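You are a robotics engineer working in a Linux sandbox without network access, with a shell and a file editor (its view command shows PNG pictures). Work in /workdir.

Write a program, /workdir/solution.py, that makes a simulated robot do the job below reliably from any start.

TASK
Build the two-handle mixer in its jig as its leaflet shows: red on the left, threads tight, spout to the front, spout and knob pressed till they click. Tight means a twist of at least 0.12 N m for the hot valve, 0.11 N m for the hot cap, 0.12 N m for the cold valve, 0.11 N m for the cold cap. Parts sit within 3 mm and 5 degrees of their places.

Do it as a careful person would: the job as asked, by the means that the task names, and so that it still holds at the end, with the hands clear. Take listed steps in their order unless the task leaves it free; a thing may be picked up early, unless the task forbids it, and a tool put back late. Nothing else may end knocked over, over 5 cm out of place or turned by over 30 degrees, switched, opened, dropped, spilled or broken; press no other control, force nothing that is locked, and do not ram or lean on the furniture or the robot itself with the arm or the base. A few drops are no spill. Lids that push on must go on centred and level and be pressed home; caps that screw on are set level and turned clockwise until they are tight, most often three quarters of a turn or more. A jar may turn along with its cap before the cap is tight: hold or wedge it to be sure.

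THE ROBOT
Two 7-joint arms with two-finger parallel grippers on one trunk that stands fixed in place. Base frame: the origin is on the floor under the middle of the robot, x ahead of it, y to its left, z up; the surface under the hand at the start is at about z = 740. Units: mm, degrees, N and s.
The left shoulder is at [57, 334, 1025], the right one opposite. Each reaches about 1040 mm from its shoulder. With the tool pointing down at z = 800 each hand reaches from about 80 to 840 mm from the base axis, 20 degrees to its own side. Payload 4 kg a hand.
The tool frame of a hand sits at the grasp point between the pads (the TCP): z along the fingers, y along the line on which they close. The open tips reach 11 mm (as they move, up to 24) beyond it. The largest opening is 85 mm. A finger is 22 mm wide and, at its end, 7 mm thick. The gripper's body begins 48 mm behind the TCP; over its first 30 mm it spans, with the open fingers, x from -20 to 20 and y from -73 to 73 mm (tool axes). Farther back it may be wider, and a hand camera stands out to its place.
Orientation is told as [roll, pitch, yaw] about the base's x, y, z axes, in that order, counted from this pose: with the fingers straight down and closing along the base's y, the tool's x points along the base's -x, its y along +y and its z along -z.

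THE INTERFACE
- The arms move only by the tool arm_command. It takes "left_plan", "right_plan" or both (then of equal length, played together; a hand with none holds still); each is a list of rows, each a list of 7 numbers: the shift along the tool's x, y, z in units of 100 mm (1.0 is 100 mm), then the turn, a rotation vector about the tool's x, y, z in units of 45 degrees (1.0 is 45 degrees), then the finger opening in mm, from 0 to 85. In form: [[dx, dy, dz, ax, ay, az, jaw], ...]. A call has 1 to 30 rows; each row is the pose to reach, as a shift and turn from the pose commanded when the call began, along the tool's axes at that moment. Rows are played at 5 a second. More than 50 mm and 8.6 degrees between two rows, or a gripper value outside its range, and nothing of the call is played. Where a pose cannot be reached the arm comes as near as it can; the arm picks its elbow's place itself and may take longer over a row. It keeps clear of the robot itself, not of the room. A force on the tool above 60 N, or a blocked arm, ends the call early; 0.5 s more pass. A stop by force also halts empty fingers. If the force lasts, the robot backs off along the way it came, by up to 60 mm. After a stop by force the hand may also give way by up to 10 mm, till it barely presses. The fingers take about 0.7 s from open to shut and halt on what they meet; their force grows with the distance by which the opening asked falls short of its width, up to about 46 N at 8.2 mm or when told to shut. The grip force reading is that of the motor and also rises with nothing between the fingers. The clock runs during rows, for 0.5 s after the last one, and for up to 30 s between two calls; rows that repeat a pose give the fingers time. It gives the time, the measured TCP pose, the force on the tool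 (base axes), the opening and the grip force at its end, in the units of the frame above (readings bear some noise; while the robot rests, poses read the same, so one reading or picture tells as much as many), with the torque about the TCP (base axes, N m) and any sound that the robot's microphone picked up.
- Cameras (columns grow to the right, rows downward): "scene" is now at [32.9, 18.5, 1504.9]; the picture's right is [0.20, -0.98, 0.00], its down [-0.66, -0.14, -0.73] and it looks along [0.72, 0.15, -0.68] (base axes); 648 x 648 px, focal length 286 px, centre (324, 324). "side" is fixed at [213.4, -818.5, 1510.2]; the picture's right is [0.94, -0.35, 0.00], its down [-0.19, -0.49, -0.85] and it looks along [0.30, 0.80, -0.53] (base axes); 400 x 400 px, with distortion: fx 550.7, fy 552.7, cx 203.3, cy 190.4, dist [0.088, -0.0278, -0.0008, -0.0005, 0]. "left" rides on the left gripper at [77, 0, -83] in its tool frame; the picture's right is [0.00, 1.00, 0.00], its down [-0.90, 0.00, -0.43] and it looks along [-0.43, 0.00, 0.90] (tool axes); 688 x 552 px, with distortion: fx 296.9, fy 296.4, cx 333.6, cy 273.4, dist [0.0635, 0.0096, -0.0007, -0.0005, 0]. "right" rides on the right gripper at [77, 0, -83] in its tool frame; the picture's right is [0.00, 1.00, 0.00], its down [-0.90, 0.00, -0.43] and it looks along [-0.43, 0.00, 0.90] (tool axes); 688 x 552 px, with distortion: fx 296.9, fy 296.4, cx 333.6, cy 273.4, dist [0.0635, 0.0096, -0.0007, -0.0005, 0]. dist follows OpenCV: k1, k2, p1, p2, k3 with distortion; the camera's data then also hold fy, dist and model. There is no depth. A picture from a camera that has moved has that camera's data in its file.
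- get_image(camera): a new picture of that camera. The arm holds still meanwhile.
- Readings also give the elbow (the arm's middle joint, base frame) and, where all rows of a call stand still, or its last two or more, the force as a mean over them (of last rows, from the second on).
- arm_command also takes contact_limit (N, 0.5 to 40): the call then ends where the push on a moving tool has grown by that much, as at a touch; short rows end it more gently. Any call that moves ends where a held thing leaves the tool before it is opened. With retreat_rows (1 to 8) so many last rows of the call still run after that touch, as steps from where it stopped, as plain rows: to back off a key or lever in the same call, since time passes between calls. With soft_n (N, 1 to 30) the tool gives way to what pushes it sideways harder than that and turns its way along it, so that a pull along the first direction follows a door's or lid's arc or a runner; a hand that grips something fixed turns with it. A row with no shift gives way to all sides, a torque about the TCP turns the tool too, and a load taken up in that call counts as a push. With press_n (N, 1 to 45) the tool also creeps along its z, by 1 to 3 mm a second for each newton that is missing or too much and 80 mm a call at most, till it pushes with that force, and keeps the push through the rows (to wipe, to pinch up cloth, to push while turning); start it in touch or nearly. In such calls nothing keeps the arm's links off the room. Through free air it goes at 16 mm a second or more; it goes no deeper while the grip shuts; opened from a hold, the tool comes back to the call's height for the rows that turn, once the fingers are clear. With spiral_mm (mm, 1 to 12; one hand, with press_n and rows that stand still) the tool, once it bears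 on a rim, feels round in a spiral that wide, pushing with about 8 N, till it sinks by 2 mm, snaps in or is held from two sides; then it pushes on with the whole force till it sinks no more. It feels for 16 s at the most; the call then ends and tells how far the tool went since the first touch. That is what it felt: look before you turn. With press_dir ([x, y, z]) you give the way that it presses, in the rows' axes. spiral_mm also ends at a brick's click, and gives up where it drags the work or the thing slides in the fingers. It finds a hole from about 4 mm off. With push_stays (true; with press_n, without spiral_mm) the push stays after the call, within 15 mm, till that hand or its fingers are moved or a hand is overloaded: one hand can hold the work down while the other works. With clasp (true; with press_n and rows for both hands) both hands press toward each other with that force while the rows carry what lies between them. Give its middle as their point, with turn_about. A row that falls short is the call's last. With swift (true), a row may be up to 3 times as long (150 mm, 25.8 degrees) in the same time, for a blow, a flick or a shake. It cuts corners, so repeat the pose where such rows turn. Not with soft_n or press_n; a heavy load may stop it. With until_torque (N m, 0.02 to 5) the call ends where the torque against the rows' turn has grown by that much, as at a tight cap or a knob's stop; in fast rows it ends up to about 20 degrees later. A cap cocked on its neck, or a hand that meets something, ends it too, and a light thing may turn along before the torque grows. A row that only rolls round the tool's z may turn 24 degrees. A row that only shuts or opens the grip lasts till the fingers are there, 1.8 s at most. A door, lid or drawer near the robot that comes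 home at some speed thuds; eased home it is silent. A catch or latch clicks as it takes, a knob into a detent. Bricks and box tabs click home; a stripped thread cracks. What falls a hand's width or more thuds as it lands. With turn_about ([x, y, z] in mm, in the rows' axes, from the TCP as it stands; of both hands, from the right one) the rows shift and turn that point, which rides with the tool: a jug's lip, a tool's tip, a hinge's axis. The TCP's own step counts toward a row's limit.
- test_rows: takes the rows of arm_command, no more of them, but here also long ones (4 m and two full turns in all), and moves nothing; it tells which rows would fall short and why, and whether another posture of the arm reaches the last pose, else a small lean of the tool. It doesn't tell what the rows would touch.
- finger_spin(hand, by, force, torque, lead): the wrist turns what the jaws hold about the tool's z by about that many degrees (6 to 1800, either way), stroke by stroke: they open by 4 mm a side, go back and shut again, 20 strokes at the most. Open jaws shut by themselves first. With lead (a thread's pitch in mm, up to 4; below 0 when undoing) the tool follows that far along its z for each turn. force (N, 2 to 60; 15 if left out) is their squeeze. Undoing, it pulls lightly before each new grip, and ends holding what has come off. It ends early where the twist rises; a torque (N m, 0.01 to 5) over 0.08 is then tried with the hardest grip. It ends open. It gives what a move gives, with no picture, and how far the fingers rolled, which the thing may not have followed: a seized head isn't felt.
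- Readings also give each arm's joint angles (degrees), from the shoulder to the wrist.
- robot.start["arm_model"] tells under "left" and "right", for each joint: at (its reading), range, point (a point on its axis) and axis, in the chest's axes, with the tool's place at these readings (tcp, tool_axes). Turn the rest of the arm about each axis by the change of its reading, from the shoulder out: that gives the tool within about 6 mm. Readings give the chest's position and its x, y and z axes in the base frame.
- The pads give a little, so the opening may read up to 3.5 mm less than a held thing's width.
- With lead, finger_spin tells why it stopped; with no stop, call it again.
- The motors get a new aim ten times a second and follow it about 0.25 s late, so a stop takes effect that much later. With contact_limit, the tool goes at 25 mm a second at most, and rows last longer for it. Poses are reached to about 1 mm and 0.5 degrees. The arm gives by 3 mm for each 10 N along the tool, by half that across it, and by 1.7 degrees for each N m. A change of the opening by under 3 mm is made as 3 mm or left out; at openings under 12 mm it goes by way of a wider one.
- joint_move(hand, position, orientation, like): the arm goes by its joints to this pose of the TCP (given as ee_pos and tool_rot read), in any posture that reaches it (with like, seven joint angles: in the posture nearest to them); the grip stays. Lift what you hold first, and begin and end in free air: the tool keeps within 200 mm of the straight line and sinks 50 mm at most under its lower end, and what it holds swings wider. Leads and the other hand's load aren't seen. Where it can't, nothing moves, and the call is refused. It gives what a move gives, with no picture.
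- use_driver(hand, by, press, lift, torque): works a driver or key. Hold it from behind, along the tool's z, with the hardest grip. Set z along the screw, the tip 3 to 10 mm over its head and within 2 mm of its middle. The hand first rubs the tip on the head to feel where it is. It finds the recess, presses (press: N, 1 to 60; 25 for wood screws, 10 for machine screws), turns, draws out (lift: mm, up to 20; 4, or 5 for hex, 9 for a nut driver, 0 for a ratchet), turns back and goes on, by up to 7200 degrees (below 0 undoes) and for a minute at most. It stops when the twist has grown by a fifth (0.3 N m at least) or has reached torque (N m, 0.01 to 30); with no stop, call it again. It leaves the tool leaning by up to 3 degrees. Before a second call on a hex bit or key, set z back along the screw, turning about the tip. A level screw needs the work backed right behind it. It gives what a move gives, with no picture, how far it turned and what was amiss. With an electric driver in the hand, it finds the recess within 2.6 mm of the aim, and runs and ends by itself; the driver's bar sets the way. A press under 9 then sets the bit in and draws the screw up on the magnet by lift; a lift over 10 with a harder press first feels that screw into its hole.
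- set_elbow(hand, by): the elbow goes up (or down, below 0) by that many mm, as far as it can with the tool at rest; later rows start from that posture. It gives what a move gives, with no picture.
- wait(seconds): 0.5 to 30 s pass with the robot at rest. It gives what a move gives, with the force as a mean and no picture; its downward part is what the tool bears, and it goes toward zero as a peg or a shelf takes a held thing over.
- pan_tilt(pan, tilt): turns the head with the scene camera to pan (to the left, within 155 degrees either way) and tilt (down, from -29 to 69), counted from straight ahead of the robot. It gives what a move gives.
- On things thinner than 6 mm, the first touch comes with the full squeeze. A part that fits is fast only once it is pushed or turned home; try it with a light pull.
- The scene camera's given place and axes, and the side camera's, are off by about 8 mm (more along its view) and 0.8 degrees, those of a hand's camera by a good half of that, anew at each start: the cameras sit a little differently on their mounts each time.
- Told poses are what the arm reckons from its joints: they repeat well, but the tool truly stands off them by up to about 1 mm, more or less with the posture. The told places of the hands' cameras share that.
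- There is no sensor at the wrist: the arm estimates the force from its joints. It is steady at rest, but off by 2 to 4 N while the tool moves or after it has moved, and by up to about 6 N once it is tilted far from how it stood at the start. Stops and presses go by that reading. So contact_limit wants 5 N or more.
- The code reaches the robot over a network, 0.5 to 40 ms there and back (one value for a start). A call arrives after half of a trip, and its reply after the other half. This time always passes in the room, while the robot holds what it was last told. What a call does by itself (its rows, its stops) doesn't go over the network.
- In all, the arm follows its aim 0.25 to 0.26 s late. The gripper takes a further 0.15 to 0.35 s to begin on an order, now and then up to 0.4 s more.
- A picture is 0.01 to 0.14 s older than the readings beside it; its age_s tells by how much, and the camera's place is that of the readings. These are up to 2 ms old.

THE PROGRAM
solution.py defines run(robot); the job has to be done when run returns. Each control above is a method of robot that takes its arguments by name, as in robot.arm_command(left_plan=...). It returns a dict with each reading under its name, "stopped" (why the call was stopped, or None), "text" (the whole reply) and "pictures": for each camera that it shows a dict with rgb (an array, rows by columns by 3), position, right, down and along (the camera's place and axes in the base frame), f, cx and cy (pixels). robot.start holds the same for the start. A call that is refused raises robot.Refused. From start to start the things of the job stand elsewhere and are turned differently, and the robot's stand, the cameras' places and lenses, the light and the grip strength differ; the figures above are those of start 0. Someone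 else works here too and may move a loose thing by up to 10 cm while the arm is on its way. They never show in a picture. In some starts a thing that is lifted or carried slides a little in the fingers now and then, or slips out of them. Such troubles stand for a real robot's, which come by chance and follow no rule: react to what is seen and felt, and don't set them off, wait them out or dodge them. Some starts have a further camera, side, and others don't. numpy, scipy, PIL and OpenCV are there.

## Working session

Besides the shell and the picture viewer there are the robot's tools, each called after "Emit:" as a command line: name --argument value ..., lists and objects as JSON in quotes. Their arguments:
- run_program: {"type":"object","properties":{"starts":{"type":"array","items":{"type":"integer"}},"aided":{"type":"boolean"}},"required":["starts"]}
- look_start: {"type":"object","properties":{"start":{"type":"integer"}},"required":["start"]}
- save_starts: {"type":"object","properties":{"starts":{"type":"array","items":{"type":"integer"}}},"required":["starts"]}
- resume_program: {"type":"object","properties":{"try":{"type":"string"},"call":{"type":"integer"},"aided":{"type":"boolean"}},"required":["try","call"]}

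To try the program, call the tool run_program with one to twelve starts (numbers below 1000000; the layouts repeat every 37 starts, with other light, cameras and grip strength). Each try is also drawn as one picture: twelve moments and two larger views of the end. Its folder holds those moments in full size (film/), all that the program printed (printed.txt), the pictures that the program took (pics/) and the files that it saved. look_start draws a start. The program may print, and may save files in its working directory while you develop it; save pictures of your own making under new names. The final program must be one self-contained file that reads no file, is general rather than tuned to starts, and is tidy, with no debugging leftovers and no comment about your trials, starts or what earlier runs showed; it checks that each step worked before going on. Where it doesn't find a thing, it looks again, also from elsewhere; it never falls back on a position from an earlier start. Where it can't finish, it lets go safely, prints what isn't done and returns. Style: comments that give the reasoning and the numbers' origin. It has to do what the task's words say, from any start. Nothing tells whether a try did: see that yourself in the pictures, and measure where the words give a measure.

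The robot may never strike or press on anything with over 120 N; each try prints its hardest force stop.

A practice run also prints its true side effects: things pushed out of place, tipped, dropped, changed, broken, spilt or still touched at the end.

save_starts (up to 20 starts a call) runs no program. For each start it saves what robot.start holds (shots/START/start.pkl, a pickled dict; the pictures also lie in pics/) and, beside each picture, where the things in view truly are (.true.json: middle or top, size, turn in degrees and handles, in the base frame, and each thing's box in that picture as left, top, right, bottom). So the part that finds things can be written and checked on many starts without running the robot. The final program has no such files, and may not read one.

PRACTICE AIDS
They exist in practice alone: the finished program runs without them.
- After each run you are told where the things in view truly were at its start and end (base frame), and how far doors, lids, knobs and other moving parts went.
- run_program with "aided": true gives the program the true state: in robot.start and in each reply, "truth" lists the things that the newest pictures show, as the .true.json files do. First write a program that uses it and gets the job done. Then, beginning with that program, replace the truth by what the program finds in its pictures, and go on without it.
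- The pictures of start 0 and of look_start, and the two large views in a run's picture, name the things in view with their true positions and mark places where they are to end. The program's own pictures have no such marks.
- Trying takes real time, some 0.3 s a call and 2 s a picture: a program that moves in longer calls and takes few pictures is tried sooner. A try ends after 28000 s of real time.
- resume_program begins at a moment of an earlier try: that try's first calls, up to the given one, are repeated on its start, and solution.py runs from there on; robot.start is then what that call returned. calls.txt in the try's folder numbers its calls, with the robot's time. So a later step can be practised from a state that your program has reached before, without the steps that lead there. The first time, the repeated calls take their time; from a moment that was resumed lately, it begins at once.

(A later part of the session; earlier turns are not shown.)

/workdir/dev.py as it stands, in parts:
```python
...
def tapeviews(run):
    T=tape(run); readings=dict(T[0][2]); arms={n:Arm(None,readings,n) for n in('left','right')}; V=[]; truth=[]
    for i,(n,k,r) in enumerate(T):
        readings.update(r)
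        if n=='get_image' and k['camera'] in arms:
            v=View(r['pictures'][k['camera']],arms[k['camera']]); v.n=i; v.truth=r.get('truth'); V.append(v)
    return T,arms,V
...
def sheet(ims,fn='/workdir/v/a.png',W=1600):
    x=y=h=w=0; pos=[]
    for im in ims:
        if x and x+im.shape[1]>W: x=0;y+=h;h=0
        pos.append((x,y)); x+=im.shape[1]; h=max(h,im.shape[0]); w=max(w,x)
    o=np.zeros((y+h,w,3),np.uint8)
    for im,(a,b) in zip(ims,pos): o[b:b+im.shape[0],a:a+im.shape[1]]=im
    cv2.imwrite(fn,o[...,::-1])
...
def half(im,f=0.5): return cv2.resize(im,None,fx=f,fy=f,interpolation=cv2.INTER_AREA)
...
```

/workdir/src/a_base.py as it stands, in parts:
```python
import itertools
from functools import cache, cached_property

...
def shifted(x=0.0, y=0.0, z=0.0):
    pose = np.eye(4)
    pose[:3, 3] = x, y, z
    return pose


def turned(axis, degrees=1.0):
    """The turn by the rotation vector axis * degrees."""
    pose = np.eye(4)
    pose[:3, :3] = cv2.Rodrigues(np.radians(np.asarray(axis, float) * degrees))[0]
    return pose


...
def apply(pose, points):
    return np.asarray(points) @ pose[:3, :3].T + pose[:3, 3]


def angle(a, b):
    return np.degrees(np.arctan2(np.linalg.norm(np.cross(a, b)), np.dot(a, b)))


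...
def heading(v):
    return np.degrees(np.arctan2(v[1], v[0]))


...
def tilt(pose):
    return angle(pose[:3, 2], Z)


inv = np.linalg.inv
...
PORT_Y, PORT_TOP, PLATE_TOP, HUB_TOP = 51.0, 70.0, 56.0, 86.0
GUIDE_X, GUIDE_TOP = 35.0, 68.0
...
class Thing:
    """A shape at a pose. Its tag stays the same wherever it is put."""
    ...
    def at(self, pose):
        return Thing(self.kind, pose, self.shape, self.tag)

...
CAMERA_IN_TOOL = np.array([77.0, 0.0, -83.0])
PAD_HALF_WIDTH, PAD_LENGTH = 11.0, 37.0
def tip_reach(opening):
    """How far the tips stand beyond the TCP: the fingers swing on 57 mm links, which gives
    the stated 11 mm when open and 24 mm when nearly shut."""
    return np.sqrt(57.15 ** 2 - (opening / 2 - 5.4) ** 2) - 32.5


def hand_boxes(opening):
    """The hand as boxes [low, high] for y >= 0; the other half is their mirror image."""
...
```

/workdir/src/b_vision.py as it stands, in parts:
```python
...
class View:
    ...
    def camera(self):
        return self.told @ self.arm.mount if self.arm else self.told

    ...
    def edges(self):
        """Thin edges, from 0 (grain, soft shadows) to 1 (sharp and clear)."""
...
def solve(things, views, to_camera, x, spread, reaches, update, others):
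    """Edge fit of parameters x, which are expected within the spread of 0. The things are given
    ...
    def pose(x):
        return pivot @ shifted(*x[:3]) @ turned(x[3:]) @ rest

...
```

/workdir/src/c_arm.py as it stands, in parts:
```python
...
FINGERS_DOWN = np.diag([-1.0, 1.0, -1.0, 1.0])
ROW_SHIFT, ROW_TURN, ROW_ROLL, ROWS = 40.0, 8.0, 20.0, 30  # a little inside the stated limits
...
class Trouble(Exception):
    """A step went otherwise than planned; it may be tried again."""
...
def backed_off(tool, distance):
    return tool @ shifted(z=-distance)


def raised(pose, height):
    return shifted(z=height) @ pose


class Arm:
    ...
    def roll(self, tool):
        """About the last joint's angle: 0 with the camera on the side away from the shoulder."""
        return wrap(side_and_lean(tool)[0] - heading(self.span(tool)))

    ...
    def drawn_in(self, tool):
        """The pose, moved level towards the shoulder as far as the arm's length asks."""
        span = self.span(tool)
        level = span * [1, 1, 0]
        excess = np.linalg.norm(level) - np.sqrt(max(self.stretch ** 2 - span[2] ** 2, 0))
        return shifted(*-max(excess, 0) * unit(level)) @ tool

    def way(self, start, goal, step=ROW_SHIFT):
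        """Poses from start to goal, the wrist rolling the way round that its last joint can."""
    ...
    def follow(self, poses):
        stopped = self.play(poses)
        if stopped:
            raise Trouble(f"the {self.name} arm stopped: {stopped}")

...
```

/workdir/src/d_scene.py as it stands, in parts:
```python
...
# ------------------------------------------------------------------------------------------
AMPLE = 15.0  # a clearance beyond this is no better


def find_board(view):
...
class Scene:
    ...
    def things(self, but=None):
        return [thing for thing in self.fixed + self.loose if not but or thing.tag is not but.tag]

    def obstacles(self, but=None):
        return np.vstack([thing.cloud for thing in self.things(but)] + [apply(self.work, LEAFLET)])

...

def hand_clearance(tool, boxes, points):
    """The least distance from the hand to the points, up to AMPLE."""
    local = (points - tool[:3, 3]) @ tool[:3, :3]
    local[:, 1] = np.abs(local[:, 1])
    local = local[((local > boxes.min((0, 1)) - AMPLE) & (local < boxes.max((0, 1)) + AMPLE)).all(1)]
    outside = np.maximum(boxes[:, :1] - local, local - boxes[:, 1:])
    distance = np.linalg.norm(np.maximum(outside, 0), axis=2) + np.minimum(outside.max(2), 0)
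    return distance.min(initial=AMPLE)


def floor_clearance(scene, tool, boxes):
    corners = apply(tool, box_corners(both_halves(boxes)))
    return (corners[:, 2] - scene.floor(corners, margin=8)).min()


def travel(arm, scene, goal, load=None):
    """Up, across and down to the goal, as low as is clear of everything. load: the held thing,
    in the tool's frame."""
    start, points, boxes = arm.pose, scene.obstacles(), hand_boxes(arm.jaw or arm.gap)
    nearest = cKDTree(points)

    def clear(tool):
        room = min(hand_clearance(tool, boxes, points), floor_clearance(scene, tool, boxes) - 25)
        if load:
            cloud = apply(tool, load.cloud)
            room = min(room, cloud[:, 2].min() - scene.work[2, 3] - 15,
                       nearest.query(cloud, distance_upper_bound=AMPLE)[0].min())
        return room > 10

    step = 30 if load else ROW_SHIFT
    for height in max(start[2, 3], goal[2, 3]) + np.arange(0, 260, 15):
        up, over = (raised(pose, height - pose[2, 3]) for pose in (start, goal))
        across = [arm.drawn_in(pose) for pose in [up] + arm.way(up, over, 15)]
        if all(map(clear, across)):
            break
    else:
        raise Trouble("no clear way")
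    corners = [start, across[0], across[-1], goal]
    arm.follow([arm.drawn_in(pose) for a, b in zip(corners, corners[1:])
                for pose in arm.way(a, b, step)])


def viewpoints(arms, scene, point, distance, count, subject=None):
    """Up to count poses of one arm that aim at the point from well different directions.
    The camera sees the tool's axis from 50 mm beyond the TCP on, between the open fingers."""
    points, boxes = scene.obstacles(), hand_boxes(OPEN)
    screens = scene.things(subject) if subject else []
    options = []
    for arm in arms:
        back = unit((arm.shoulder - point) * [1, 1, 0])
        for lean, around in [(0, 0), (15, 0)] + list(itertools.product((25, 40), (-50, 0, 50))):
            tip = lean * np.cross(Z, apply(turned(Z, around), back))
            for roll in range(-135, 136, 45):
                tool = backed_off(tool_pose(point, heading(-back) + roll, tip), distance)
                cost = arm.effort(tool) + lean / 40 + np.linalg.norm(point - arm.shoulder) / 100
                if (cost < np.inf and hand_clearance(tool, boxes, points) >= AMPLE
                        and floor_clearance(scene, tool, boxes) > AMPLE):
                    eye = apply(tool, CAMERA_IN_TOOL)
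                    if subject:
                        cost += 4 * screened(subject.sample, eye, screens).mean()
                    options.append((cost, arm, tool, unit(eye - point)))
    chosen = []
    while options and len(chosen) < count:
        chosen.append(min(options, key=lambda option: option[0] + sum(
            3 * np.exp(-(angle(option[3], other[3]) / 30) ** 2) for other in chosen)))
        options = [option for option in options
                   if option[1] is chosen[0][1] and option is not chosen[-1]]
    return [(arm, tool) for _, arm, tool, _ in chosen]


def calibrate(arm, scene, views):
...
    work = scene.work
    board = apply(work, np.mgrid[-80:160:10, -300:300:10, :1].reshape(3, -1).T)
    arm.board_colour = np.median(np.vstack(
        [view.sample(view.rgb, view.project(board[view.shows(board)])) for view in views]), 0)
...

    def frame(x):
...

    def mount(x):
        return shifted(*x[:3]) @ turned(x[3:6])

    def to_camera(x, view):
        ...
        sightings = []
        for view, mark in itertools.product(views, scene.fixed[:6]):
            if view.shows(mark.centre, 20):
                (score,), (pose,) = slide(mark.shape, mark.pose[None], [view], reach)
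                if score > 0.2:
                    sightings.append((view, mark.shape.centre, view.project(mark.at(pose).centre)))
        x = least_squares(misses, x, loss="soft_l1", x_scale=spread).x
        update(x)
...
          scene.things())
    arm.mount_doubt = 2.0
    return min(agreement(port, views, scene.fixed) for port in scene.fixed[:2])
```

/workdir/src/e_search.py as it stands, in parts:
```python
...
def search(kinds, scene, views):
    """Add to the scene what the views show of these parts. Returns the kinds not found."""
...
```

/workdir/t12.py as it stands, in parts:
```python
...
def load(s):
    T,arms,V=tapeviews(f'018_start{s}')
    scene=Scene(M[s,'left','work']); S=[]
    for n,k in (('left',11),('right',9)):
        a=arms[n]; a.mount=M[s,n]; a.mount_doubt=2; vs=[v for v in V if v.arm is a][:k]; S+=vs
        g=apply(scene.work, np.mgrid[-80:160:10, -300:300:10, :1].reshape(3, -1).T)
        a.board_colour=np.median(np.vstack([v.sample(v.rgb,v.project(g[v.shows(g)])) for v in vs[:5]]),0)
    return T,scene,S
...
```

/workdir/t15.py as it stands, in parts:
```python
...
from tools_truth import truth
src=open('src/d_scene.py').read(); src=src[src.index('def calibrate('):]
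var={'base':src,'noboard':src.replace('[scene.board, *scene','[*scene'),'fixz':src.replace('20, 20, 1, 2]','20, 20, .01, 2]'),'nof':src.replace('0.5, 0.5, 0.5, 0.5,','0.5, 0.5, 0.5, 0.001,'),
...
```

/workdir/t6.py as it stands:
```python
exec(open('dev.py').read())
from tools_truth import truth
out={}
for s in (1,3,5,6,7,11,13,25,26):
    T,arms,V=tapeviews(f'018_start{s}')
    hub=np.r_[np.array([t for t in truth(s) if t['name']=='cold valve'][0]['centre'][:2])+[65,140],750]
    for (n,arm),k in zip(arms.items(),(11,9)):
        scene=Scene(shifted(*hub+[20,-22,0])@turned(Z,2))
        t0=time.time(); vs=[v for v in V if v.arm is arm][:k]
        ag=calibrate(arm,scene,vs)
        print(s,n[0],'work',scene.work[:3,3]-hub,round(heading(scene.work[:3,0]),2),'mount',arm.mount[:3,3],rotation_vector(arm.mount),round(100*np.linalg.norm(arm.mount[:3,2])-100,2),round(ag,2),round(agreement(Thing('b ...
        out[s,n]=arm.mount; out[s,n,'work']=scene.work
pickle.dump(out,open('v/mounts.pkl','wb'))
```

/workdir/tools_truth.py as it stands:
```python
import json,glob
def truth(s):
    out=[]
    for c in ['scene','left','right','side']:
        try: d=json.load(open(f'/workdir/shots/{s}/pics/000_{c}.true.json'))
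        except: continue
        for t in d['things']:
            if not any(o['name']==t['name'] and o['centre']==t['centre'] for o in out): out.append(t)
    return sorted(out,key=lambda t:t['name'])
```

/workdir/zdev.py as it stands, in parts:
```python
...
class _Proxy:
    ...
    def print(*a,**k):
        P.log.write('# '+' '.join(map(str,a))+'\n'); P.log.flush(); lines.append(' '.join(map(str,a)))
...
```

```bash
cd /workdir; python - <<'E'
s=open('src/d_scene.py').read()
s=s.replace('''    """Fit the camera's place on the hand, its focal length and the work frame to the fixtures
    in the views. Returns how well the holders fit in the end."""''','''    """Fit the camera's place on the hand, and the board's place on the table, to the fixtures
    in the views. Returns how well the ports fit in the end."""''')
s=s.replace("spread = np.array([3, 3, 6, 0.5, 0.5, 0.5, 0.5, 20, 20, 1, 2])","spread = np.array([3, 3, 6, 0.5, 0.5, 0.5, 20, 20, 2])")
s=s.replace("return work @ shifted(*x[7:10]) @ turned(Z, x[10])","return work @ shifted(*x[6:8]) @ turned(Z, x[8])")
s=s.replace(" @ turned(x[3:6]) @ np.diag([1, 1, 1 + x[6] / 100, 1])"," @ turned(x[3:6])")
s=s.replace('''    solve([scene.board, *scene.fixtures.values()], views, to_camera, x, spread,
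          (4, 3, 3, 2, 1.5, 1.5), update, scene.things())''','''    solve(scene.fixtures.values(), views, to_camera, x, spread, (4, 3, 3, 2, 1.5, 1.5), update,
          scene.things())''')
open('src/d_scene.py','w').write(s)
E
export OMP_NUM_THREADS=1 OPENBLAS_NUM_THREADS=1; python t6.py | cut -c1-60,100-; python t12.py 1,3,5,6 > v/o1.txt 2>&1 & python t12.py 7,11,13,25,26; wait; cat v/o1.txt
```

```text
1 l work [-0.39  1.3   0.  ] -0.01 mount [-3.77 -1.34 -5.95]
1 r work [-0.77 -0.33  0.  ] 0.01 mount [-3.96  1.16  7.5 ] 
3 l work [0.46 0.68 0.  ] 0.08 mount [-3.54 -1.73 -3.27] [-0
3 r work [-0.58  0.74  0.  ] 0.1 mount [-2.18  4.53 11.81] [
5 l work [0.5  0.67 0.  ] 0.04 mount [-3.84  1.16  2.91] [-0
5 r work [-0.71  0.9   0.  ] 0.04 mount [0.69 1.79 5.02] [ 0
6 l work [0.36 0.65 0.  ] 0.1 mount [-4.24 -1.51 -2.52] [-0.
6 r work [-0.22 -1.02  0.  ] -0.07 mount [-0.43  4.24 10.77]
7 l work [0.16 0.23 0.  ] -0.02 mount [-0.25 -1.8   5.12] [ 
7 r work [ 1.32 -0.75  0.  ] 0.01 mount [-1.66 -1.34  0.41] 
11 l work [-0.26 -0.55  0.  ] -0.01 mount [-2.19 -2.08 -3.16
11 r work [0.07 0.6  0.  ] 0.02 mount [-0.19  0.6  -3.22] [ 
13 l work [-1.3  -0.21  0.  ] -0.04 mount [ 0.14 -1.1  -4.11
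13 r work [ 0.32 -0.01  0.  ] 0.08 mount [-1.03 -2.27  0.56]
25 l work [-0.64  0.22  0.  ] -0.02 mount [  0.92   0.65 -142.1
25 r work [-0.62 -0.64  0.  ] 0.01 mount [3.44 1.41 6.17] [ 
26 l work [-0.44  1.31  0.  ] 0.0 mount [-1.45  0.86  4.53] 
26 r work [-0.2   1.21  0.  ] 0.13 mount [ 0.21 -2.58 -6.77]
7 24s [] spout 0.55 2.6, cold valve 0.60 1.7, hot valve 0.49 0.6, rod 0.39 2.1, shroud 0.77 1.6, hot cap 0.77 0.4, shroud 0.75 0.3, ring 0.72 0.4, cold cap 0.71 1.8, knob 0.63 2.1, handle 0.45 0.6, handle 0.35 0.4
11 29s [] cold valve 0.59 0.7, spout 0.56 1.8, rod 0.44 1.0, shroud 0.80 0.5, ring 0.75 0.8, shroud 0.69 0.9, hot cap 0.75 0.9, cold cap 0.58 0.5, knob 0.63 0.8, handle 0.52 0.4, hot valve 0.54 0.8, handle 0.44 0.4
13 25s [] cold valve 0.60 0.9, spout 0.55 2.9, rod 0.40 1.5, shroud 0.76 0.8, ring 0.70 1.6, knob 0.68 0.7, hot cap 0.68 1.0, shroud 0.64 0.8, cold cap 0.51 1.1, hot valve 0.52 1.4, handle 0.46 0.8, handle 0.42 0.7
25 25s [] cold valve 0.53 0.6, spout 0.53 3.6, rod 0.34 1.9, cold cap 0.70 1.3, shroud 0.70 1.1, ring 0.60 1.1, hot cap 0.60 0.9, shroud 0.57 0.5, knob 0.56 1.3, handle 0.51 1.6, hot valve 0.52 1.2, handle 0.45 1.2
26 23s [] cold valve 0.62 1.2, spout 0.52 2.3, rod 0.41 1.5, shroud 0.80 0.8, knob 0.72 1.1, ring 0.69 1.4, shroud 0.65 1.5, hot cap 0.63 1.3, cold cap 0.60 0.9, handle 0.53 1.0, hot valve 0.56 1.1, handle 0.47 1.5
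1 28s [] cold valve 0.65 1.0, spout 0.50 2.5, rod 0.36 2.0, hot cap 0.80 1.3, cold cap 0.79 1.0, knob 0.78 0.9, shroud 0.78 0.9, shroud 0.76 1.4, hot valve 0.64 0.9, ring 0.56 1.1, handle 0.55 1.2, handle 0.46 1.3
3 26s [] cold valve 0.62 1.3, spout 0.58 2.6, rod 0.45 1.9, hot cap 0.84 1.0, ring 0.77 0.8, shroud 0.73 0.7, knob 0.71 1.0, shroud 0.70 0.6, cold cap 0.58 0.9, handle 0.45 1.0, hot valve 0.52 0.2, handle 0.47 0.9
5 26s [] spout 0.58 2.6, cold valve 0.55 0.9, rod 0.36 1.0, shroud 0.78 1.2, cold cap 0.75 1.3, shroud 0.75 0.8, hot cap 0.75 0.7, ring 0.68 1.1, knob 0.59 0.6, handle 0.51 0.9, hot valve 0.57 0.9, handle 0.47 1.5
6 23s [] spout 0.52 2.9, cold valve 0.54 2.0, rod 0.40 2.5, shroud 0.79 1.4, cold cap 0.74 1.7, shroud 0.74 1.0, ring 0.69 0.5, knob 0.68 1.4, hot cap 0.65 0.6, handle 0.49 1.7 4/0, handle 0.44 1.2, hot valve 0.38 1.4 93/90
```

```bash
cd /workdir; cat > t16.py <<'E'
exec(open('dev.py').read())
T,arms,V=tapeviews('018_start7')
ims=[]
for v in V[-3:]:
    im=v.rgb.copy(); print(v.camera[:3,3],v.camera[:3,2])
    ims.append(half(np.ascontiguousarray(im[::-1,::-1]),.75))
sheet(ims)
E
python t16.py
```

```text
[ 478.6  400.6 1227.6] [ 0.89  0.   -0.45]
[ 478.4  398.5 1377.2] [ 0.9   0.   -0.44]
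[ 478.   201.8 1379.1] [ 0.9  -0.   -0.44]
```

View /workdir/v/a.png

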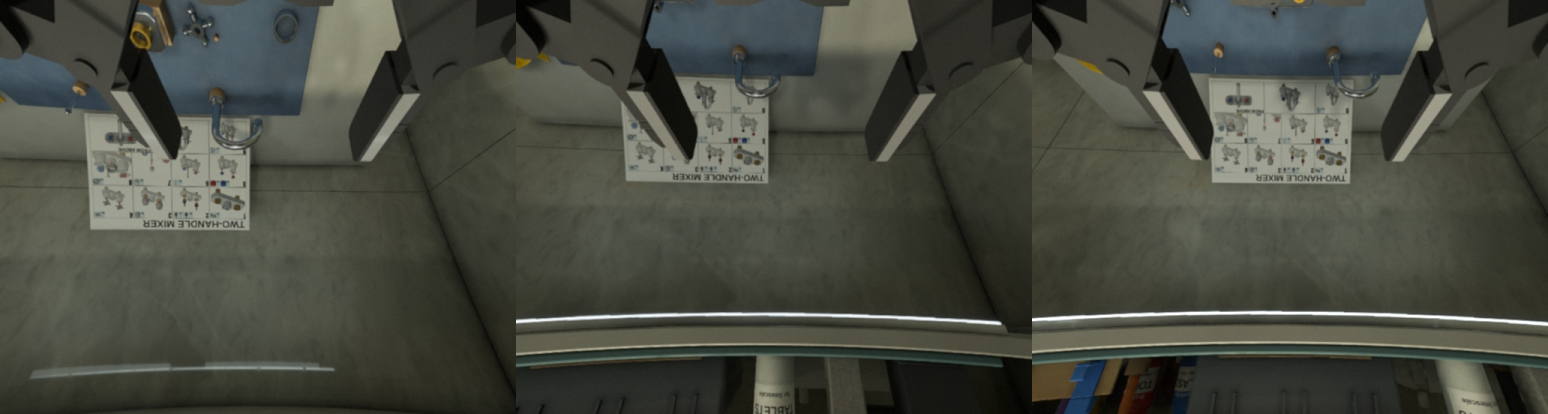

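```bash
cd /workdir; python - <<'E'
s=open('src/d_scene.py').read()
old=s[s.index("def travel("):s.index("def viewpoints(")]
new='''def travel(arm, scene, goal, load=None):
    """Up, across and down to the goal, as low as is clear of everything. load: the held thing,
    in the tool's frame."""
    start, points = arm.pose, scene.obstacles()
    boxes, nearest = hand_boxes(max(arm.jaw, arm.gap)), cKDTree(points)

    def room(tool):
        least = min(hand_clearance(tool, boxes, points), floor_clearance(scene, tool, boxes) / 2)
        if load:
            cloud = apply(tool, load.cloud)
            least = min(least, (cloud[:, 2].min() - scene.work[2, 3]) / 2,
                        nearest.query(cloud, distance_upper_bound=AMPLE)[0].min())
        return least

    def clear(tool):
        """12 mm of room on the way; near its ends, about as much as they have themselves."""
        return room(tool) > min(12, *(
            there - 3 + np.abs(apply(tool, [CAMERA_IN_TOOL, Z]) - ends).max() / 10
            for ends, there in limits))

    limits = [(apply(end, [CAMERA_IN_TOOL, Z]), room(end)) for end in (start, goal)]
    for height in np.arange(min(start[2, 3], goal[2, 3]), HIGHEST_WAY, 15):
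        up, over = (arm.drawn_in(raised(end, max(height - end[2, 3], 0))) for end in (start, goal))
        legs = [(up, over), (start, up), (over, goal)]
        if all(clear(arm.drawn_in(pose)) for leg in legs for pose in arm.way(*leg, 12)):
            break
    else:
        raise Trouble(f"no clear way for the {arm.name} hand")
    arm.follow([arm.drawn_in(pose) for a, b in ((start, up), (up, over), (over, goal))
                if np.abs(a - b).max() > 1e-6 for pose in arm.way(a, b, 30 if load else ROW_SHIFT)])


'''
s=s.replace(old,new)
s=s.replace('''AMPLE = 15.0  # a clearance beyond this is no better
''','''AMPLE = 15.0  # a clearance beyond this is no better
HIGHEST_WAY = 1030.0  # keeps the wrist under the shelf, which hangs at z = 1390
''')
open('src/d_scene.py','w').write(s)
E
cat > src/f_plan.py <<'E'


# ------------------------------------------------------------------------------------------
# Choosing how to take a part. The pads always close across its axis; the hand may come in along
# that axis or at a slant to it. A slant brings far places within reach, and it stands a lying
# part up: the hand leans one way to take it and the other way to set it down.
# ------------------------------------------------------------------------------------------
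class Grip(NamedTuple):
    narrow: float        # the part's width between the pads, from
    wide: float          # to
    low: float           # the stretch of its axis that the pads may cover, from
    high: float          # to
    slant: float = 180   # the most that the hand may slant from that axis
    play: float = 10     # how much wider the fingers open
    cost: float = 0


VALVE_GRIP = Grip(22, 25.4, 14, 30, play=8)  # across the flats, or the corners if it lies
CAP_GRIP = Grip(24, 24, 2, 12)
GRIPS = {
    "hot valve": [VALVE_GRIP],
    "cold valve": [VALVE_GRIP],
    "shroud": [Grip(38.5, 41.5, 17, 31)],
    "handle": [Grip(30, 41, 4, 12, slant=15, play=7)],  # between the arms, which centre it
    "hot cap": [CAP_GRIP],
    "cold cap": [CAP_GRIP],
    "rod": [Grip(10, 10, 80, 86, slant=40), Grip(5, 5, 55, 69, play=14, cost=0.5)],
    "knob": [Grip(15, 15, 3, 15)],
    "ring": [Grip(42, 42, 4, 14, play=8)],
    "spout": [Grip(18, 18, 60, 80, play=14), Grip(18, 18, 85, 105, play=14)],
}
SLANTS = [0, 5, -5, 15, -15, *range(10, 181, 10), *range(-170, 0, 10)]
APPROACH, LIFT = 40.0, 35.0  # LIFT frees a part from the deepest holder


@cache
def grasps(grip, slant):
    """Tool poses in a part's frame that close along its y axis, with their costs, best first.
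    A grasp is good if the grip's stretch lies 4 mm or more inside the pads' edges."""
    line, tip = np.linspace(grip.low * Z, grip.high * Z, 9), tip_reach(grip.narrow)
    found = []
    for depth, aside in itertools.product(np.arange(1, 14, 1.5), (0, -3, 3, -6, 6)):
        tool = (shifted(*line[4]) @ turned(Y, slant) @ FINGERS_DOWN
                @ shifted(aside, 0, depth - tip))
        x, _, z = apply(inv(tool), line).T
        hold = np.clip(np.minimum(PAD_HALF_WIDTH - abs(x), tip - z) / 4, 0, 1).mean()
        if hold > 0.35 and abs(slant) <= grip.slant and not (aside and abs(slant) < 20):
            found.append((grip.cost + 3 * (1 - hold) + abs(aside) / 30, tool))
    return sorted(found, key=lambda pair: pair[0])


def spun(pose, turns):
    return [pose @ turned(Z, turn) for turn in turns]


def gripping_frames(part):
    """The part's frame, turned about its axis to each way in which the pads can close on it."""
    if part.kind == "handle":
        return spun(part.pose, range(45, 360, 90))
    if "valve" in part.kind and tilt(part.pose) < 45:
        return spun(part.pose, range(30, 360, 60))
    level = heading(part.pose[2, :3])  # at this turn the y axis is level
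    return spun(part.pose, level + np.arange(0, 360, 10))


def strain(arm, tool, rise):
    """How awkward the pose is, with the moves straight up and straight back from it."""
    lean = angle(tool[:3, 2], -Z)
    if lean > 92:
        return np.inf
    effort = max(map(arm.effort, (tool, raised(tool, rise), backed_off(tool, APPROACH))))
    return effort + (lean / 50) ** 2 + abs(tool[1, 3] - arm.shoulder[1]) / 1000


def crowding(scene, points, tool, grip, rise):
    """A cost that grows as the hand, open or shut, comes near the floor or the points."""
    hands = [hand_boxes(grip.wide + grip.play), hand_boxes(grip.narrow)]
    floor = min(floor_clearance(scene, tool, boxes) for boxes in hands)
    if floor < 0.8:
        return np.inf
    room = AMPLE
    for height in np.arange(0, rise, 20):
        room = min(room, hand_clearance(raised(tool, height), np.vstack(hands), points))
        if room < 1:
            return np.inf
    return 1 / floor + 4 / room


def spares(part, tool, grip):
    """Whether the hand comes in and shuts without touching the part anywhere but in the grip."""
    cloud = part.cloud
    return all(hand_clearance(backed_off(tool, back), hand_boxes(opening), cloud) > least
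               for back, opening, least in ((0, grip.wide + 2, 0.3), (0, grip.wide + grip.play, 1),
                                            (20, grip.wide + grip.play, 1)))


class Berths:
    """Places where a part may be set down: frames with their z axis along the part's, each with
    a cost. rise is how far above them the way down begins. With front, it matters where the
    part's x axis ends up."""

    def __init__(self, frames, costs, rise, front=None):
        self.frames, self.rise, self.front = frames, rise, front
        self.costs = np.broadcast_to(costs, len(frames))

    def ranked(self, arm, grasp):
        """The reachable frames with their costs, cheapest first. The camera should look down on
        the work, since it guides the last millimetres."""
        found = []
        for frame, cost in zip(self.frames, self.costs):
            tool = frame @ grasp
            cost += strain(arm, tool, self.rise)
            if cost < np.inf:
                glance = angle(apply(tool, CAMERA_IN_TOOL) - tool[:3, 3], Z)
                found.append((cost + max(glance - 55, 0) / 30, frame))
        return sorted(found, key=lambda pair: pair[0])


def usable(ranked, extra_cost, slack):
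    """The ranked frames with their extra cost added, but for those that can't be near the best."""
    found, best = [], np.inf
    for cost, frame in ranked:
        if cost < best + slack:
            cost += extra_cost(frame)
            best = min(best, cost)
            found += [(cost, frame)] * bool(cost < np.inf)
    return found


class Plan(NamedTuple):
    cost: float
    arm: Arm
    grip: Grip
    grasp: np.ndarray  # the tool in either of the next two frames
    take: np.ndarray
    put: np.ndarray


def plan_move(arms, scene, part, berths):
    """The easiest way for one of the arms to bring the part to one of the berths, or None."""
    points = scene.obstacles(part)
    here = points[np.linalg.norm(points - part.centre, axis=1) < 300]
    there = points[cKDTree([frame[:3, 3] for frame in berths.frames]).query(points)[0] < 300]
    frames = gripping_frames(part)
    options = []
    for arm, grip, slant in itertools.product(arms, GRIPS[part.kind], SLANTS):
        for _, grasp in grasps(grip, slant)[:1]:
            takes = sorted(((strain(arm, frame @ grasp, LIFT)
                             + angle(frame[:3, :3] @ grasp[:3, 0], arm.pose[:3, 0]) / 400, frame)
                            for frame in frames), key=lambda pair: pair[0])
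            puts = takes[0][0] < np.inf and berths.ranked(arm, grasp)
            if puts:
                options.append((takes[0][0] + puts[0][0], arm, grip, slant, takes, puts))
    best, slack = Plan(np.inf, *[None] * 5), 3 * (berths.front is not None)
    for bound, arm, grip, slant, takes, puts in sorted(options, key=lambda option: option[0]):
        for grasp_cost, grasp in grasps(grip, slant):
            if bound + grasp_cost > best.cost - 0.7:  # the least that crowding comes to
                break

            def taking(frame):
                cost = crowding(scene, here, frame @ grasp, grip, LIFT)
                return cost if cost < np.inf and spares(part, frame @ grasp, grip) else np.inf

            good_takes = usable(takes, taking, slack)
            good_puts = good_takes and usable(
                puts, lambda frame: crowding(scene, there, frame @ grasp, grip, berths.rise), slack)
            for (take_cost, take), (put_cost, put) in itertools.product(good_takes, good_puts):
                cost = grasp_cost + take_cost + put_cost
                if berths.front is not None:
                    cost += (angle((put @ inv(take) @ part.pose)[:3, 0], berths.front) / 40) ** 2
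                if cost < best.cost:
                    best = Plan(cost, arm, grip, grasp, take, put)
    return best if best.arm else None
E
sed -i 's/^from functools import cache, cached_property/from functools import cache, cached_property\nfrom typing import NamedTuple/' src/a_base.py
cat > src/g_steps.py <<'E'


# ------------------------------------------------------------------------------------------
# The leaflet's steps. Heights are those of a part's lower end above the board.
# ------------------------------------------------------------------------------------------
class Step(NamedTuple):
    name: str
    kind: str
    x: float
    y: float
    home: float          # its height in the end
    entry: float         # the top of what it goes into, onto or past
    proud: float = 0.0   # how far above home it comes to rest before it is screwed or pressed
    pitch: float = 0.0   # of its thread
    clicks: bool = False


STEPS = [
    Step("hot valve", "hot valve", 0, PORT_Y, 58, PORT_TOP, 4.5, 1.5),
    Step("cold valve", "cold valve", 0, -PORT_Y, 58, PORT_TOP, 4.5, 1.5),
    Step("hot shroud", "shroud", 0, PORT_Y, PLATE_TOP, 125),
    Step("cold shroud", "shroud", 0, -PORT_Y, PLATE_TOP, 125),
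    Step("hot handle", "handle", 0, PORT_Y, 96, 125),
    Step("cold handle", "handle", 0, -PORT_Y, 96, 125),
    Step("hot cap", "hot cap", 0, PORT_Y, 116, 125, 3.1, 1.0),
    Step("cold cap", "cold cap", 0, -PORT_Y, 116, 125, 3.1, 1.0),
    Step("rod", "rod", GUIDE_X, 0, 39.5, GUIDE_TOP),
    Step("knob", "knob", GUIDE_X, 0, 126, 134.5, 1.5, clicks=True),
    Step("ring", "ring", 0, 0, PLATE_TOP, 112),
    Step("spout", "spout", 0, 0, 59.5, HUB_TOP, 1.5, clicks=True),
]
HOVER = 10.0  # above the entry


def seat_berths(step, scene):
    """The seat, in all the turns that the hand may have there. The handles' arms end square to
    the body. The ring may slide down the hub for the last bit, as the fingers have little room."""
    seat = scene.work @ shifted(step.x, step.y, step.home + step.proud)
    turns = range(45, 360, 90) if step.kind == "handle" else range(0, 360, 5 if step.kind == "ring" else 10)
    drops = (0, 6, 12, 18) if step.kind == "ring" else (0,)
    return Berths([frame for drop in drops for frame in spun(raised(seat, drop), turns)],
                  np.repeat(drops, len(turns)) / 10, step.entry + HOVER - step.home - step.proud,
                  -scene.work[:3, 0] if step.kind == "spout" else None)
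E
cat > t17.py <<'E'
exec(open('t12.py').read().split("if __name__")[0])
import os
for s in map(int,sys.argv[1].split(',')):
    T,scene,S=load(s); arms=[S[0].arm,S[-1].arm]
    fn=f'v/loose{s}.pkl'
    if not os.path.exists(fn):
        search([st.kind for st in STEPS],scene,S); pickle.dump([(t.kind,t.pose) for t in scene.loose],open(fn,'wb'))
    scene.loose=[Thing(*t) for t in pickle.load(open(fn,'rb'))]; print('start',s,scene.work[:2,3].round())
    for st in STEPS:
        B=seat_berths(st,scene); part=min([t for t in scene.loose if t.kind==st.kind],key=lambda t:np.linalg.norm(t.centre-B.frames[0][:3,3]))
        t0=time.time(); p=plan_move(arms,scene,part,B); dt=time.time()-t0
        if p:
            a,b=p.take@p.grasp,p.put@p.grasp
            room=hand_clearance(b,hand_boxes(p.grip.wide+p.grip.play),scene.obstacles(part))
            if len(sys.argv)>2 or p.cost>4 or dt>8: print(f'  {st.name} tilt{tilt(part.pose):.0f} {dt:.1f}s cost {p.cost:.1f} {p.arm.name} w{p.grip.narrow} lean {angle(a[:3,2],-Z):.0f}/{angle(b[:3,2],-Z):.0f} roll {p.arm.roll(a):.0f}/{p.arm.roll(b):.0f} tip {apply(p.grasp,(0,0,tip_reach(p.grip.narrow)))} up {p.put[2,3]-B.frames[0][2,3]:.0f} room {room:.1f} head {heading((p.put@inv(p.take)@part.pose)[:3,0]):.0f}')
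        else: print('  ',st.name,'NONE',f'{dt:.1f}s',apply(inv(scene.work),part.centre),tilt(part.pose))
        scene.loose.remove(part); scene.mounted[st.name]=part.at(shifted(st.x,st.y,st.home))
E
export OMP_NUM_THREADS=1 OPENBLAS_NUM_THREADS=1; timeout 500 python t17.py 11 v > v/o1.txt 2>&1 & timeout 500 python t17.py 5 v; wait; cat v/o1.txt
```

```text
start 5 [700.  51.]
  hot valve tilt91 6.4s cost 5.2 left w22 lean 14/80 roll -56/-66 tip [-4.46  0.   24.26] up 0 room 6.6 head -70
  cold valve tilt0 5.1s cost 3.3 right w22 lean 10/10 roll -26/13 tip [-0.43  0.   19.54] up 0 room 10.8 head 70
  hot shroud tilt0 6.7s cost 1.5 left w38.5 lean 5/5 roll 8/-21 tip [-1.    0.   12.54] up 0 room 6.0 head -41
  cold shroud tilt0 4.8s cost 1.9 right w38.5 lean 15/15 roll -17/25 tip [-2.98  0.   12.89] up 0 room 10.0 head 48
  hot handle tilt1 0.6s cost 2.7 left w30 lean 4/5 roll -36/-26 tip [-0.35  0.    4.02] up 0 room 11.5 head 0
  cold handle tilt1 0.1s cost 3.5 right w30 lean 9/10 roll -66/19 tip [-0.69  0.    4.06] up 0 room 11.3 head 90
  hot cap tilt38 1.5s cost 3.1 left w24 lean 28/10 roll -6/-105 tip [0.96 0.   1.58] up 0 room 7.9 head -129
  cold cap tilt1 2.0s cost 3.3 right w24 lean 11/10 roll -11/3 tip [-0.43  0.    4.54] up 0 room 10.0 head 31
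  rod tilt2 1.5s cost 2.0 right w10 lean 31/30 roll -7/38 tip [-3.5   0.   76.94] up 0 room 15.0 head 73
   knob NONE 4.3s [  46.17 -236.11    7.15] 88.39238520033938
  ring tilt1 165.3s cost 5.8 left w42 lean 4/5 roll -11/-27 tip [-0.48  0.    3.52] up 12 room 1.5 head -43
  spout tilt3 12.3s cost 3.5 left w18 lean 40/40 roll 9/91 tip [-7.39  0.   86.19] up 0 room 9.4 head 144
start 11 [600.  49.]
  hot valve tilt90 10.3s cost 7.2 left w22 lean 14/80 roll 123/-53 tip [-2.98  0.   24.52] up 0 room 6.7 head -40
  cold valve tilt0 8.0s cost 2.9 right w22 lean 0/0 roll -27/-92 tip [ 0.  0. 18.] up 0 room 11.6 head -30
  hot shroud tilt0 14.6s cost 1.9 right w38.5 lean 10/10 roll -25/34 tip [-2.    0.   12.67] up 0 room 11.3 head 74
  cold shroud tilt18 6.0s cost 1.7 left w38.5 lean 8/10 roll -1/87 tip [ 2.    0.   12.67] up 0 room 11.3 head 59
  hot handle tilt1 0.7s cost 2.6 left w30 lean 1/0 roll -31/-22 tip [0.  0.  2.5] up 0 room 10.5 head -0
  cold handle tilt2 0.3s cost 2.8 right w30 lean 2/0 roll -17/-77 tip [0. 0. 4.] up 0 room 11.6 head -0
  hot cap tilt88 6.2s cost 6.1 right w24 lean 18/70 roll 115/36 tip [-5.81  0.   11.27] up 0 room 7.5 head 61
  cold cap tilt1 2.5s cost 2.7 right w24 lean 1/0 roll -8/-92 tip [0. 0. 3.] up 0 room 9.3 head -63
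  rod tilt1 1.5s cost 1.3 right w10 lean 10/10 roll -20/39 tip [-1.22  0.   76.11] up 0 room 15.0 head 87
  knob tilt89 4.2s cost 6.4 right w15 lean 9/80 roll -11/-57 tip [-3.5   0.   14.47] up 0 room 3.9 head 1
  ring tilt1 239.5s cost 5.6 left w42 lean 5/5 roll 5/-23 tip [-0.48  0.    3.52] up 12 room 1.5 head -57
  spout tilt3 27.2s cost 3.1 left w18 lean 30/30 roll 17/112 tip [-2.4   0.   84.84] up 0 room 7.8 head 159
```

```bash
cd /workdir; python - <<'E'
s=open('src/f_plan.py').read()
old=s[s.index("    best, slack = Plan(np.inf"):]
new='''    # Clearances take long to reckon, so the search ends with the first few good plans.
    plans, slack = [], 3 * (berths.front is not None)
    for bound, arm, grip, slant, takes, puts in sorted(options, key=lambda option: option[0]):
        found = []
        for grasp_cost, grasp in grasps(grip, slant):
            if len(found) == 3 or any(bound + grasp_cost + 0.5 > plan.cost for plan in plans):
                break

            def taking(frame):
                cost = crowding(scene, here, frame @ grasp, grip, LIFT)
                return cost if cost < np.inf and spares(part, frame @ grasp, grip) else np.inf

            good_takes = usable(takes, taking, slack)
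            good_puts = good_takes and usable(
                puts, lambda frame: crowding(scene, there, frame @ grasp, grip, berths.rise), slack)
            pairs = [Plan(grasp_cost + take_cost + put_cost
                          + berths.misfit(put @ inv(take) @ part.pose), arm, grip, grasp, take, put)
                     for (take_cost, take), (put_cost, put) in itertools.product(good_takes, good_puts)]
            found += sorted(pairs, key=lambda plan: plan.cost)[:1]
        plans += sorted(found, key=lambda plan: plan.cost)[:1]
        if len(plans) == 5:
            break
    return min(plans, key=lambda plan: plan.cost, default=None)
'''
s=s.replace(old,new)
s=s.replace('''    def ranked(self''','''    def misfit(self, pose):
        return 0 if self.front is None else (angle(pose[:3, 0], self.front) / 40) ** 2

    def ranked(self''')
old=s[s.index("def crowding("):s.index("def spares(")]
new='''def crowding(scene, points, tool, grip, rise):
    """A cost that grows as the hand, open or shut, comes near the floor or the points, at this
    pose or on the way straight up from it."""
    boxes = gripping_hand(grip)
    floor, room = floor_clearance(scene, tool, boxes), AMPLE
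    for height in np.arange(0, rise, 25):
        if floor > 0.8 and room > 1:
            room = min(room, hand_clearance(raised(tool, height), boxes, points))
    return 1 / floor + 4 / room if floor > 0.8 and room > 1 else np.inf


'''
s=s.replace(old,new)
s=s.replace('''def spun(''','''@cache
def gripping_hand(grip):
    """The open hand and the shut pads, whose tips reach farthest."""
    return np.vstack([hand_boxes(grip.wide + grip.play), hand_boxes(grip.narrow)[:1]])


def spun(''')
open('src/f_plan.py','w').write(s)
s=open('src/d_scene.py').read()
old=s[s.index("def hand_clearance("):s.index("def floor_clearance(")]
new='''def hand_clearance(tool, boxes, points):
    """The least distance from the hand to the points, up to AMPLE."""
    local = tool[:3, :3].T @ points.T - (tool[:3, 3] @ tool[:3, :3])[:, None]
    local[1] = np.abs(local[1])
    least = AMPLE
    for low, high in boxes:
        near = local[:, (local[2] > low[2] - least) & (local[2] < high[2] + least)
                     & (local[0] > low[0] - least) & (local[0] < high[0] + least)]
        outside = np.maximum(low[:, None] - near, near - high[:, None]).clip(0)
        least = np.sqrt((outside * outside).sum(0).min(initial=least ** 2))
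    return least


'''
s=s.replace(old,new)
open('src/d_scene.py','w').write(s)
s=open('src/a_base.py').read()
s=s.replace('''    return np.degrees(np.arctan2(np.linalg.norm(np.cross(a, b)), np.dot(a, b)))''','''    return np.degrees(np.arccos(min(max(a @ b / np.sqrt((a @ a) * (b @ b)), -1.0), 1.0)))''')
open('src/a_base.py','w').write(s)
E
sed -i 's/part=min(\[t for t in scene.loose if t.kind==st.kind\],key=.*/part=max([t for t in scene.loose if t.kind==st.kind],key=lambda t:t.centre[1])/' t17.py
export OMP_NUM_THREADS=1 OPENBLAS_NUM_THREADS=1; timeout 500 python -m cProfile -s tottime t17.py 11 v 2>&1 | head -32 | cut -c1-150
```

```text
start 11 [600.  49.]
  hot valve tilt90 1.7s cost 7.2 left w22 lean 14/80 roll 123/-53 tip [-2.98  0.   24.52] up 0 room 6.7 head -40
  cold valve tilt0 1.0s cost 2.9 right w22 lean 0/0 roll -27/-92 tip [ 0.  0. 18.] up 0 room 11.6 head -30
  hot shroud tilt18 1.9s cost 1.6 left w38.5 lean 8/10 roll -1/88 tip [ 2.    0.   12.67] up 0 room 11.3 head 69
  cold shroud tilt0 2.3s cost 1.7 right w38.5 lean 0/0 roll -23/38 tip [ 0.   0.  12.5] up 0 room 11.3 head 74
  hot handle tilt1 0.2s cost 2.6 left w30 lean 1/0 roll -31/-22 tip [0.  0.  2.5] up 0 room 10.5 head -0
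  cold handle tilt2 0.1s cost 2.8 right w30 lean 2/0 roll -17/-77 tip [0. 0. 4.] up 0 room 11.6 head -0
  hot cap tilt88 0.9s cost 6.7 right w24 lean 48/40 roll 104/30 tip [-1.24  0.    0.86] up 0 room 3.0 head 61
  cold cap tilt1 1.6s cost 2.7 right w24 lean 1/0 roll -8/-72 tip [0. 0. 3.] up 0 room 9.3 head -43
  rod tilt1 1.5s cost 1.3 right w10 lean 10/10 roll -20/39 tip [-1.22  0.   76.11] up 0 room 15.0 head 87
  knob tilt89 1.1s cost 6.4 right w15 lean 9/80 roll -11/-57 tip [-3.5   0.   14.47] up 0 room 3.9 head 1
  ring tilt1 6.4s cost 5.4 left w42 lean 5/5 roll -6/-23 tip [-0.35  0.    5.02] up 12 room 1.7 head -47
  spout tilt3 6.0s cost 3.3 left w18 lean 30/30 roll 29/112 tip [-3.9   0.   82.24] up 0 room 5.7 head 149
         17545538 function calls (17210622 primitive calls) in 25.942 seconds

   Ordered by: internal time

   ncalls  tottime  percall  cumtime  percall filename:lineno(function)
    25890    7.831    0.000    9.947    0.000 d_scene.py:66(hand_clearance)
   346306    1.947    0.000    2.045    0.000 a_base.py:46(angle)
   817231    1.719    0.000    1.719    0.000 {method 'reduce' of 'numpy.ufunc' objects}
   238453    1.522    0.000    1.522    0.000 {Rodrigues}
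   120576    0.989    0.000    9.237    0.000 c_arm.py:79(effort)
    64206    0.770    0.000    2.561    0.000 numeric.py:1556(cross)
   385384    0.642    0.000    1.016    0.000 numeric.py:1420(normalize_axis_tuple)
   249245    0.630    0.000    1.067    0.000 _linalg.py:2623(norm)
   347072    0.499    0.000    0.689    0.000 _twodim_base_impl.py:176(eye)
   269587    0.478    0.000    0.478    0.000 _methods.py:98(_clip)
   174274    0.471    0.000    1.722    0.000 a_base.py:27(turned)
   192664    0.421    0.000    1.622    0.000 numeric.py:1482(moveaxis)
       40    0.403    0.010    0.403    0.010 {imdecode}
    83626    0.403    0.000    0.413    0.000 a_base.py:42(apply)
```

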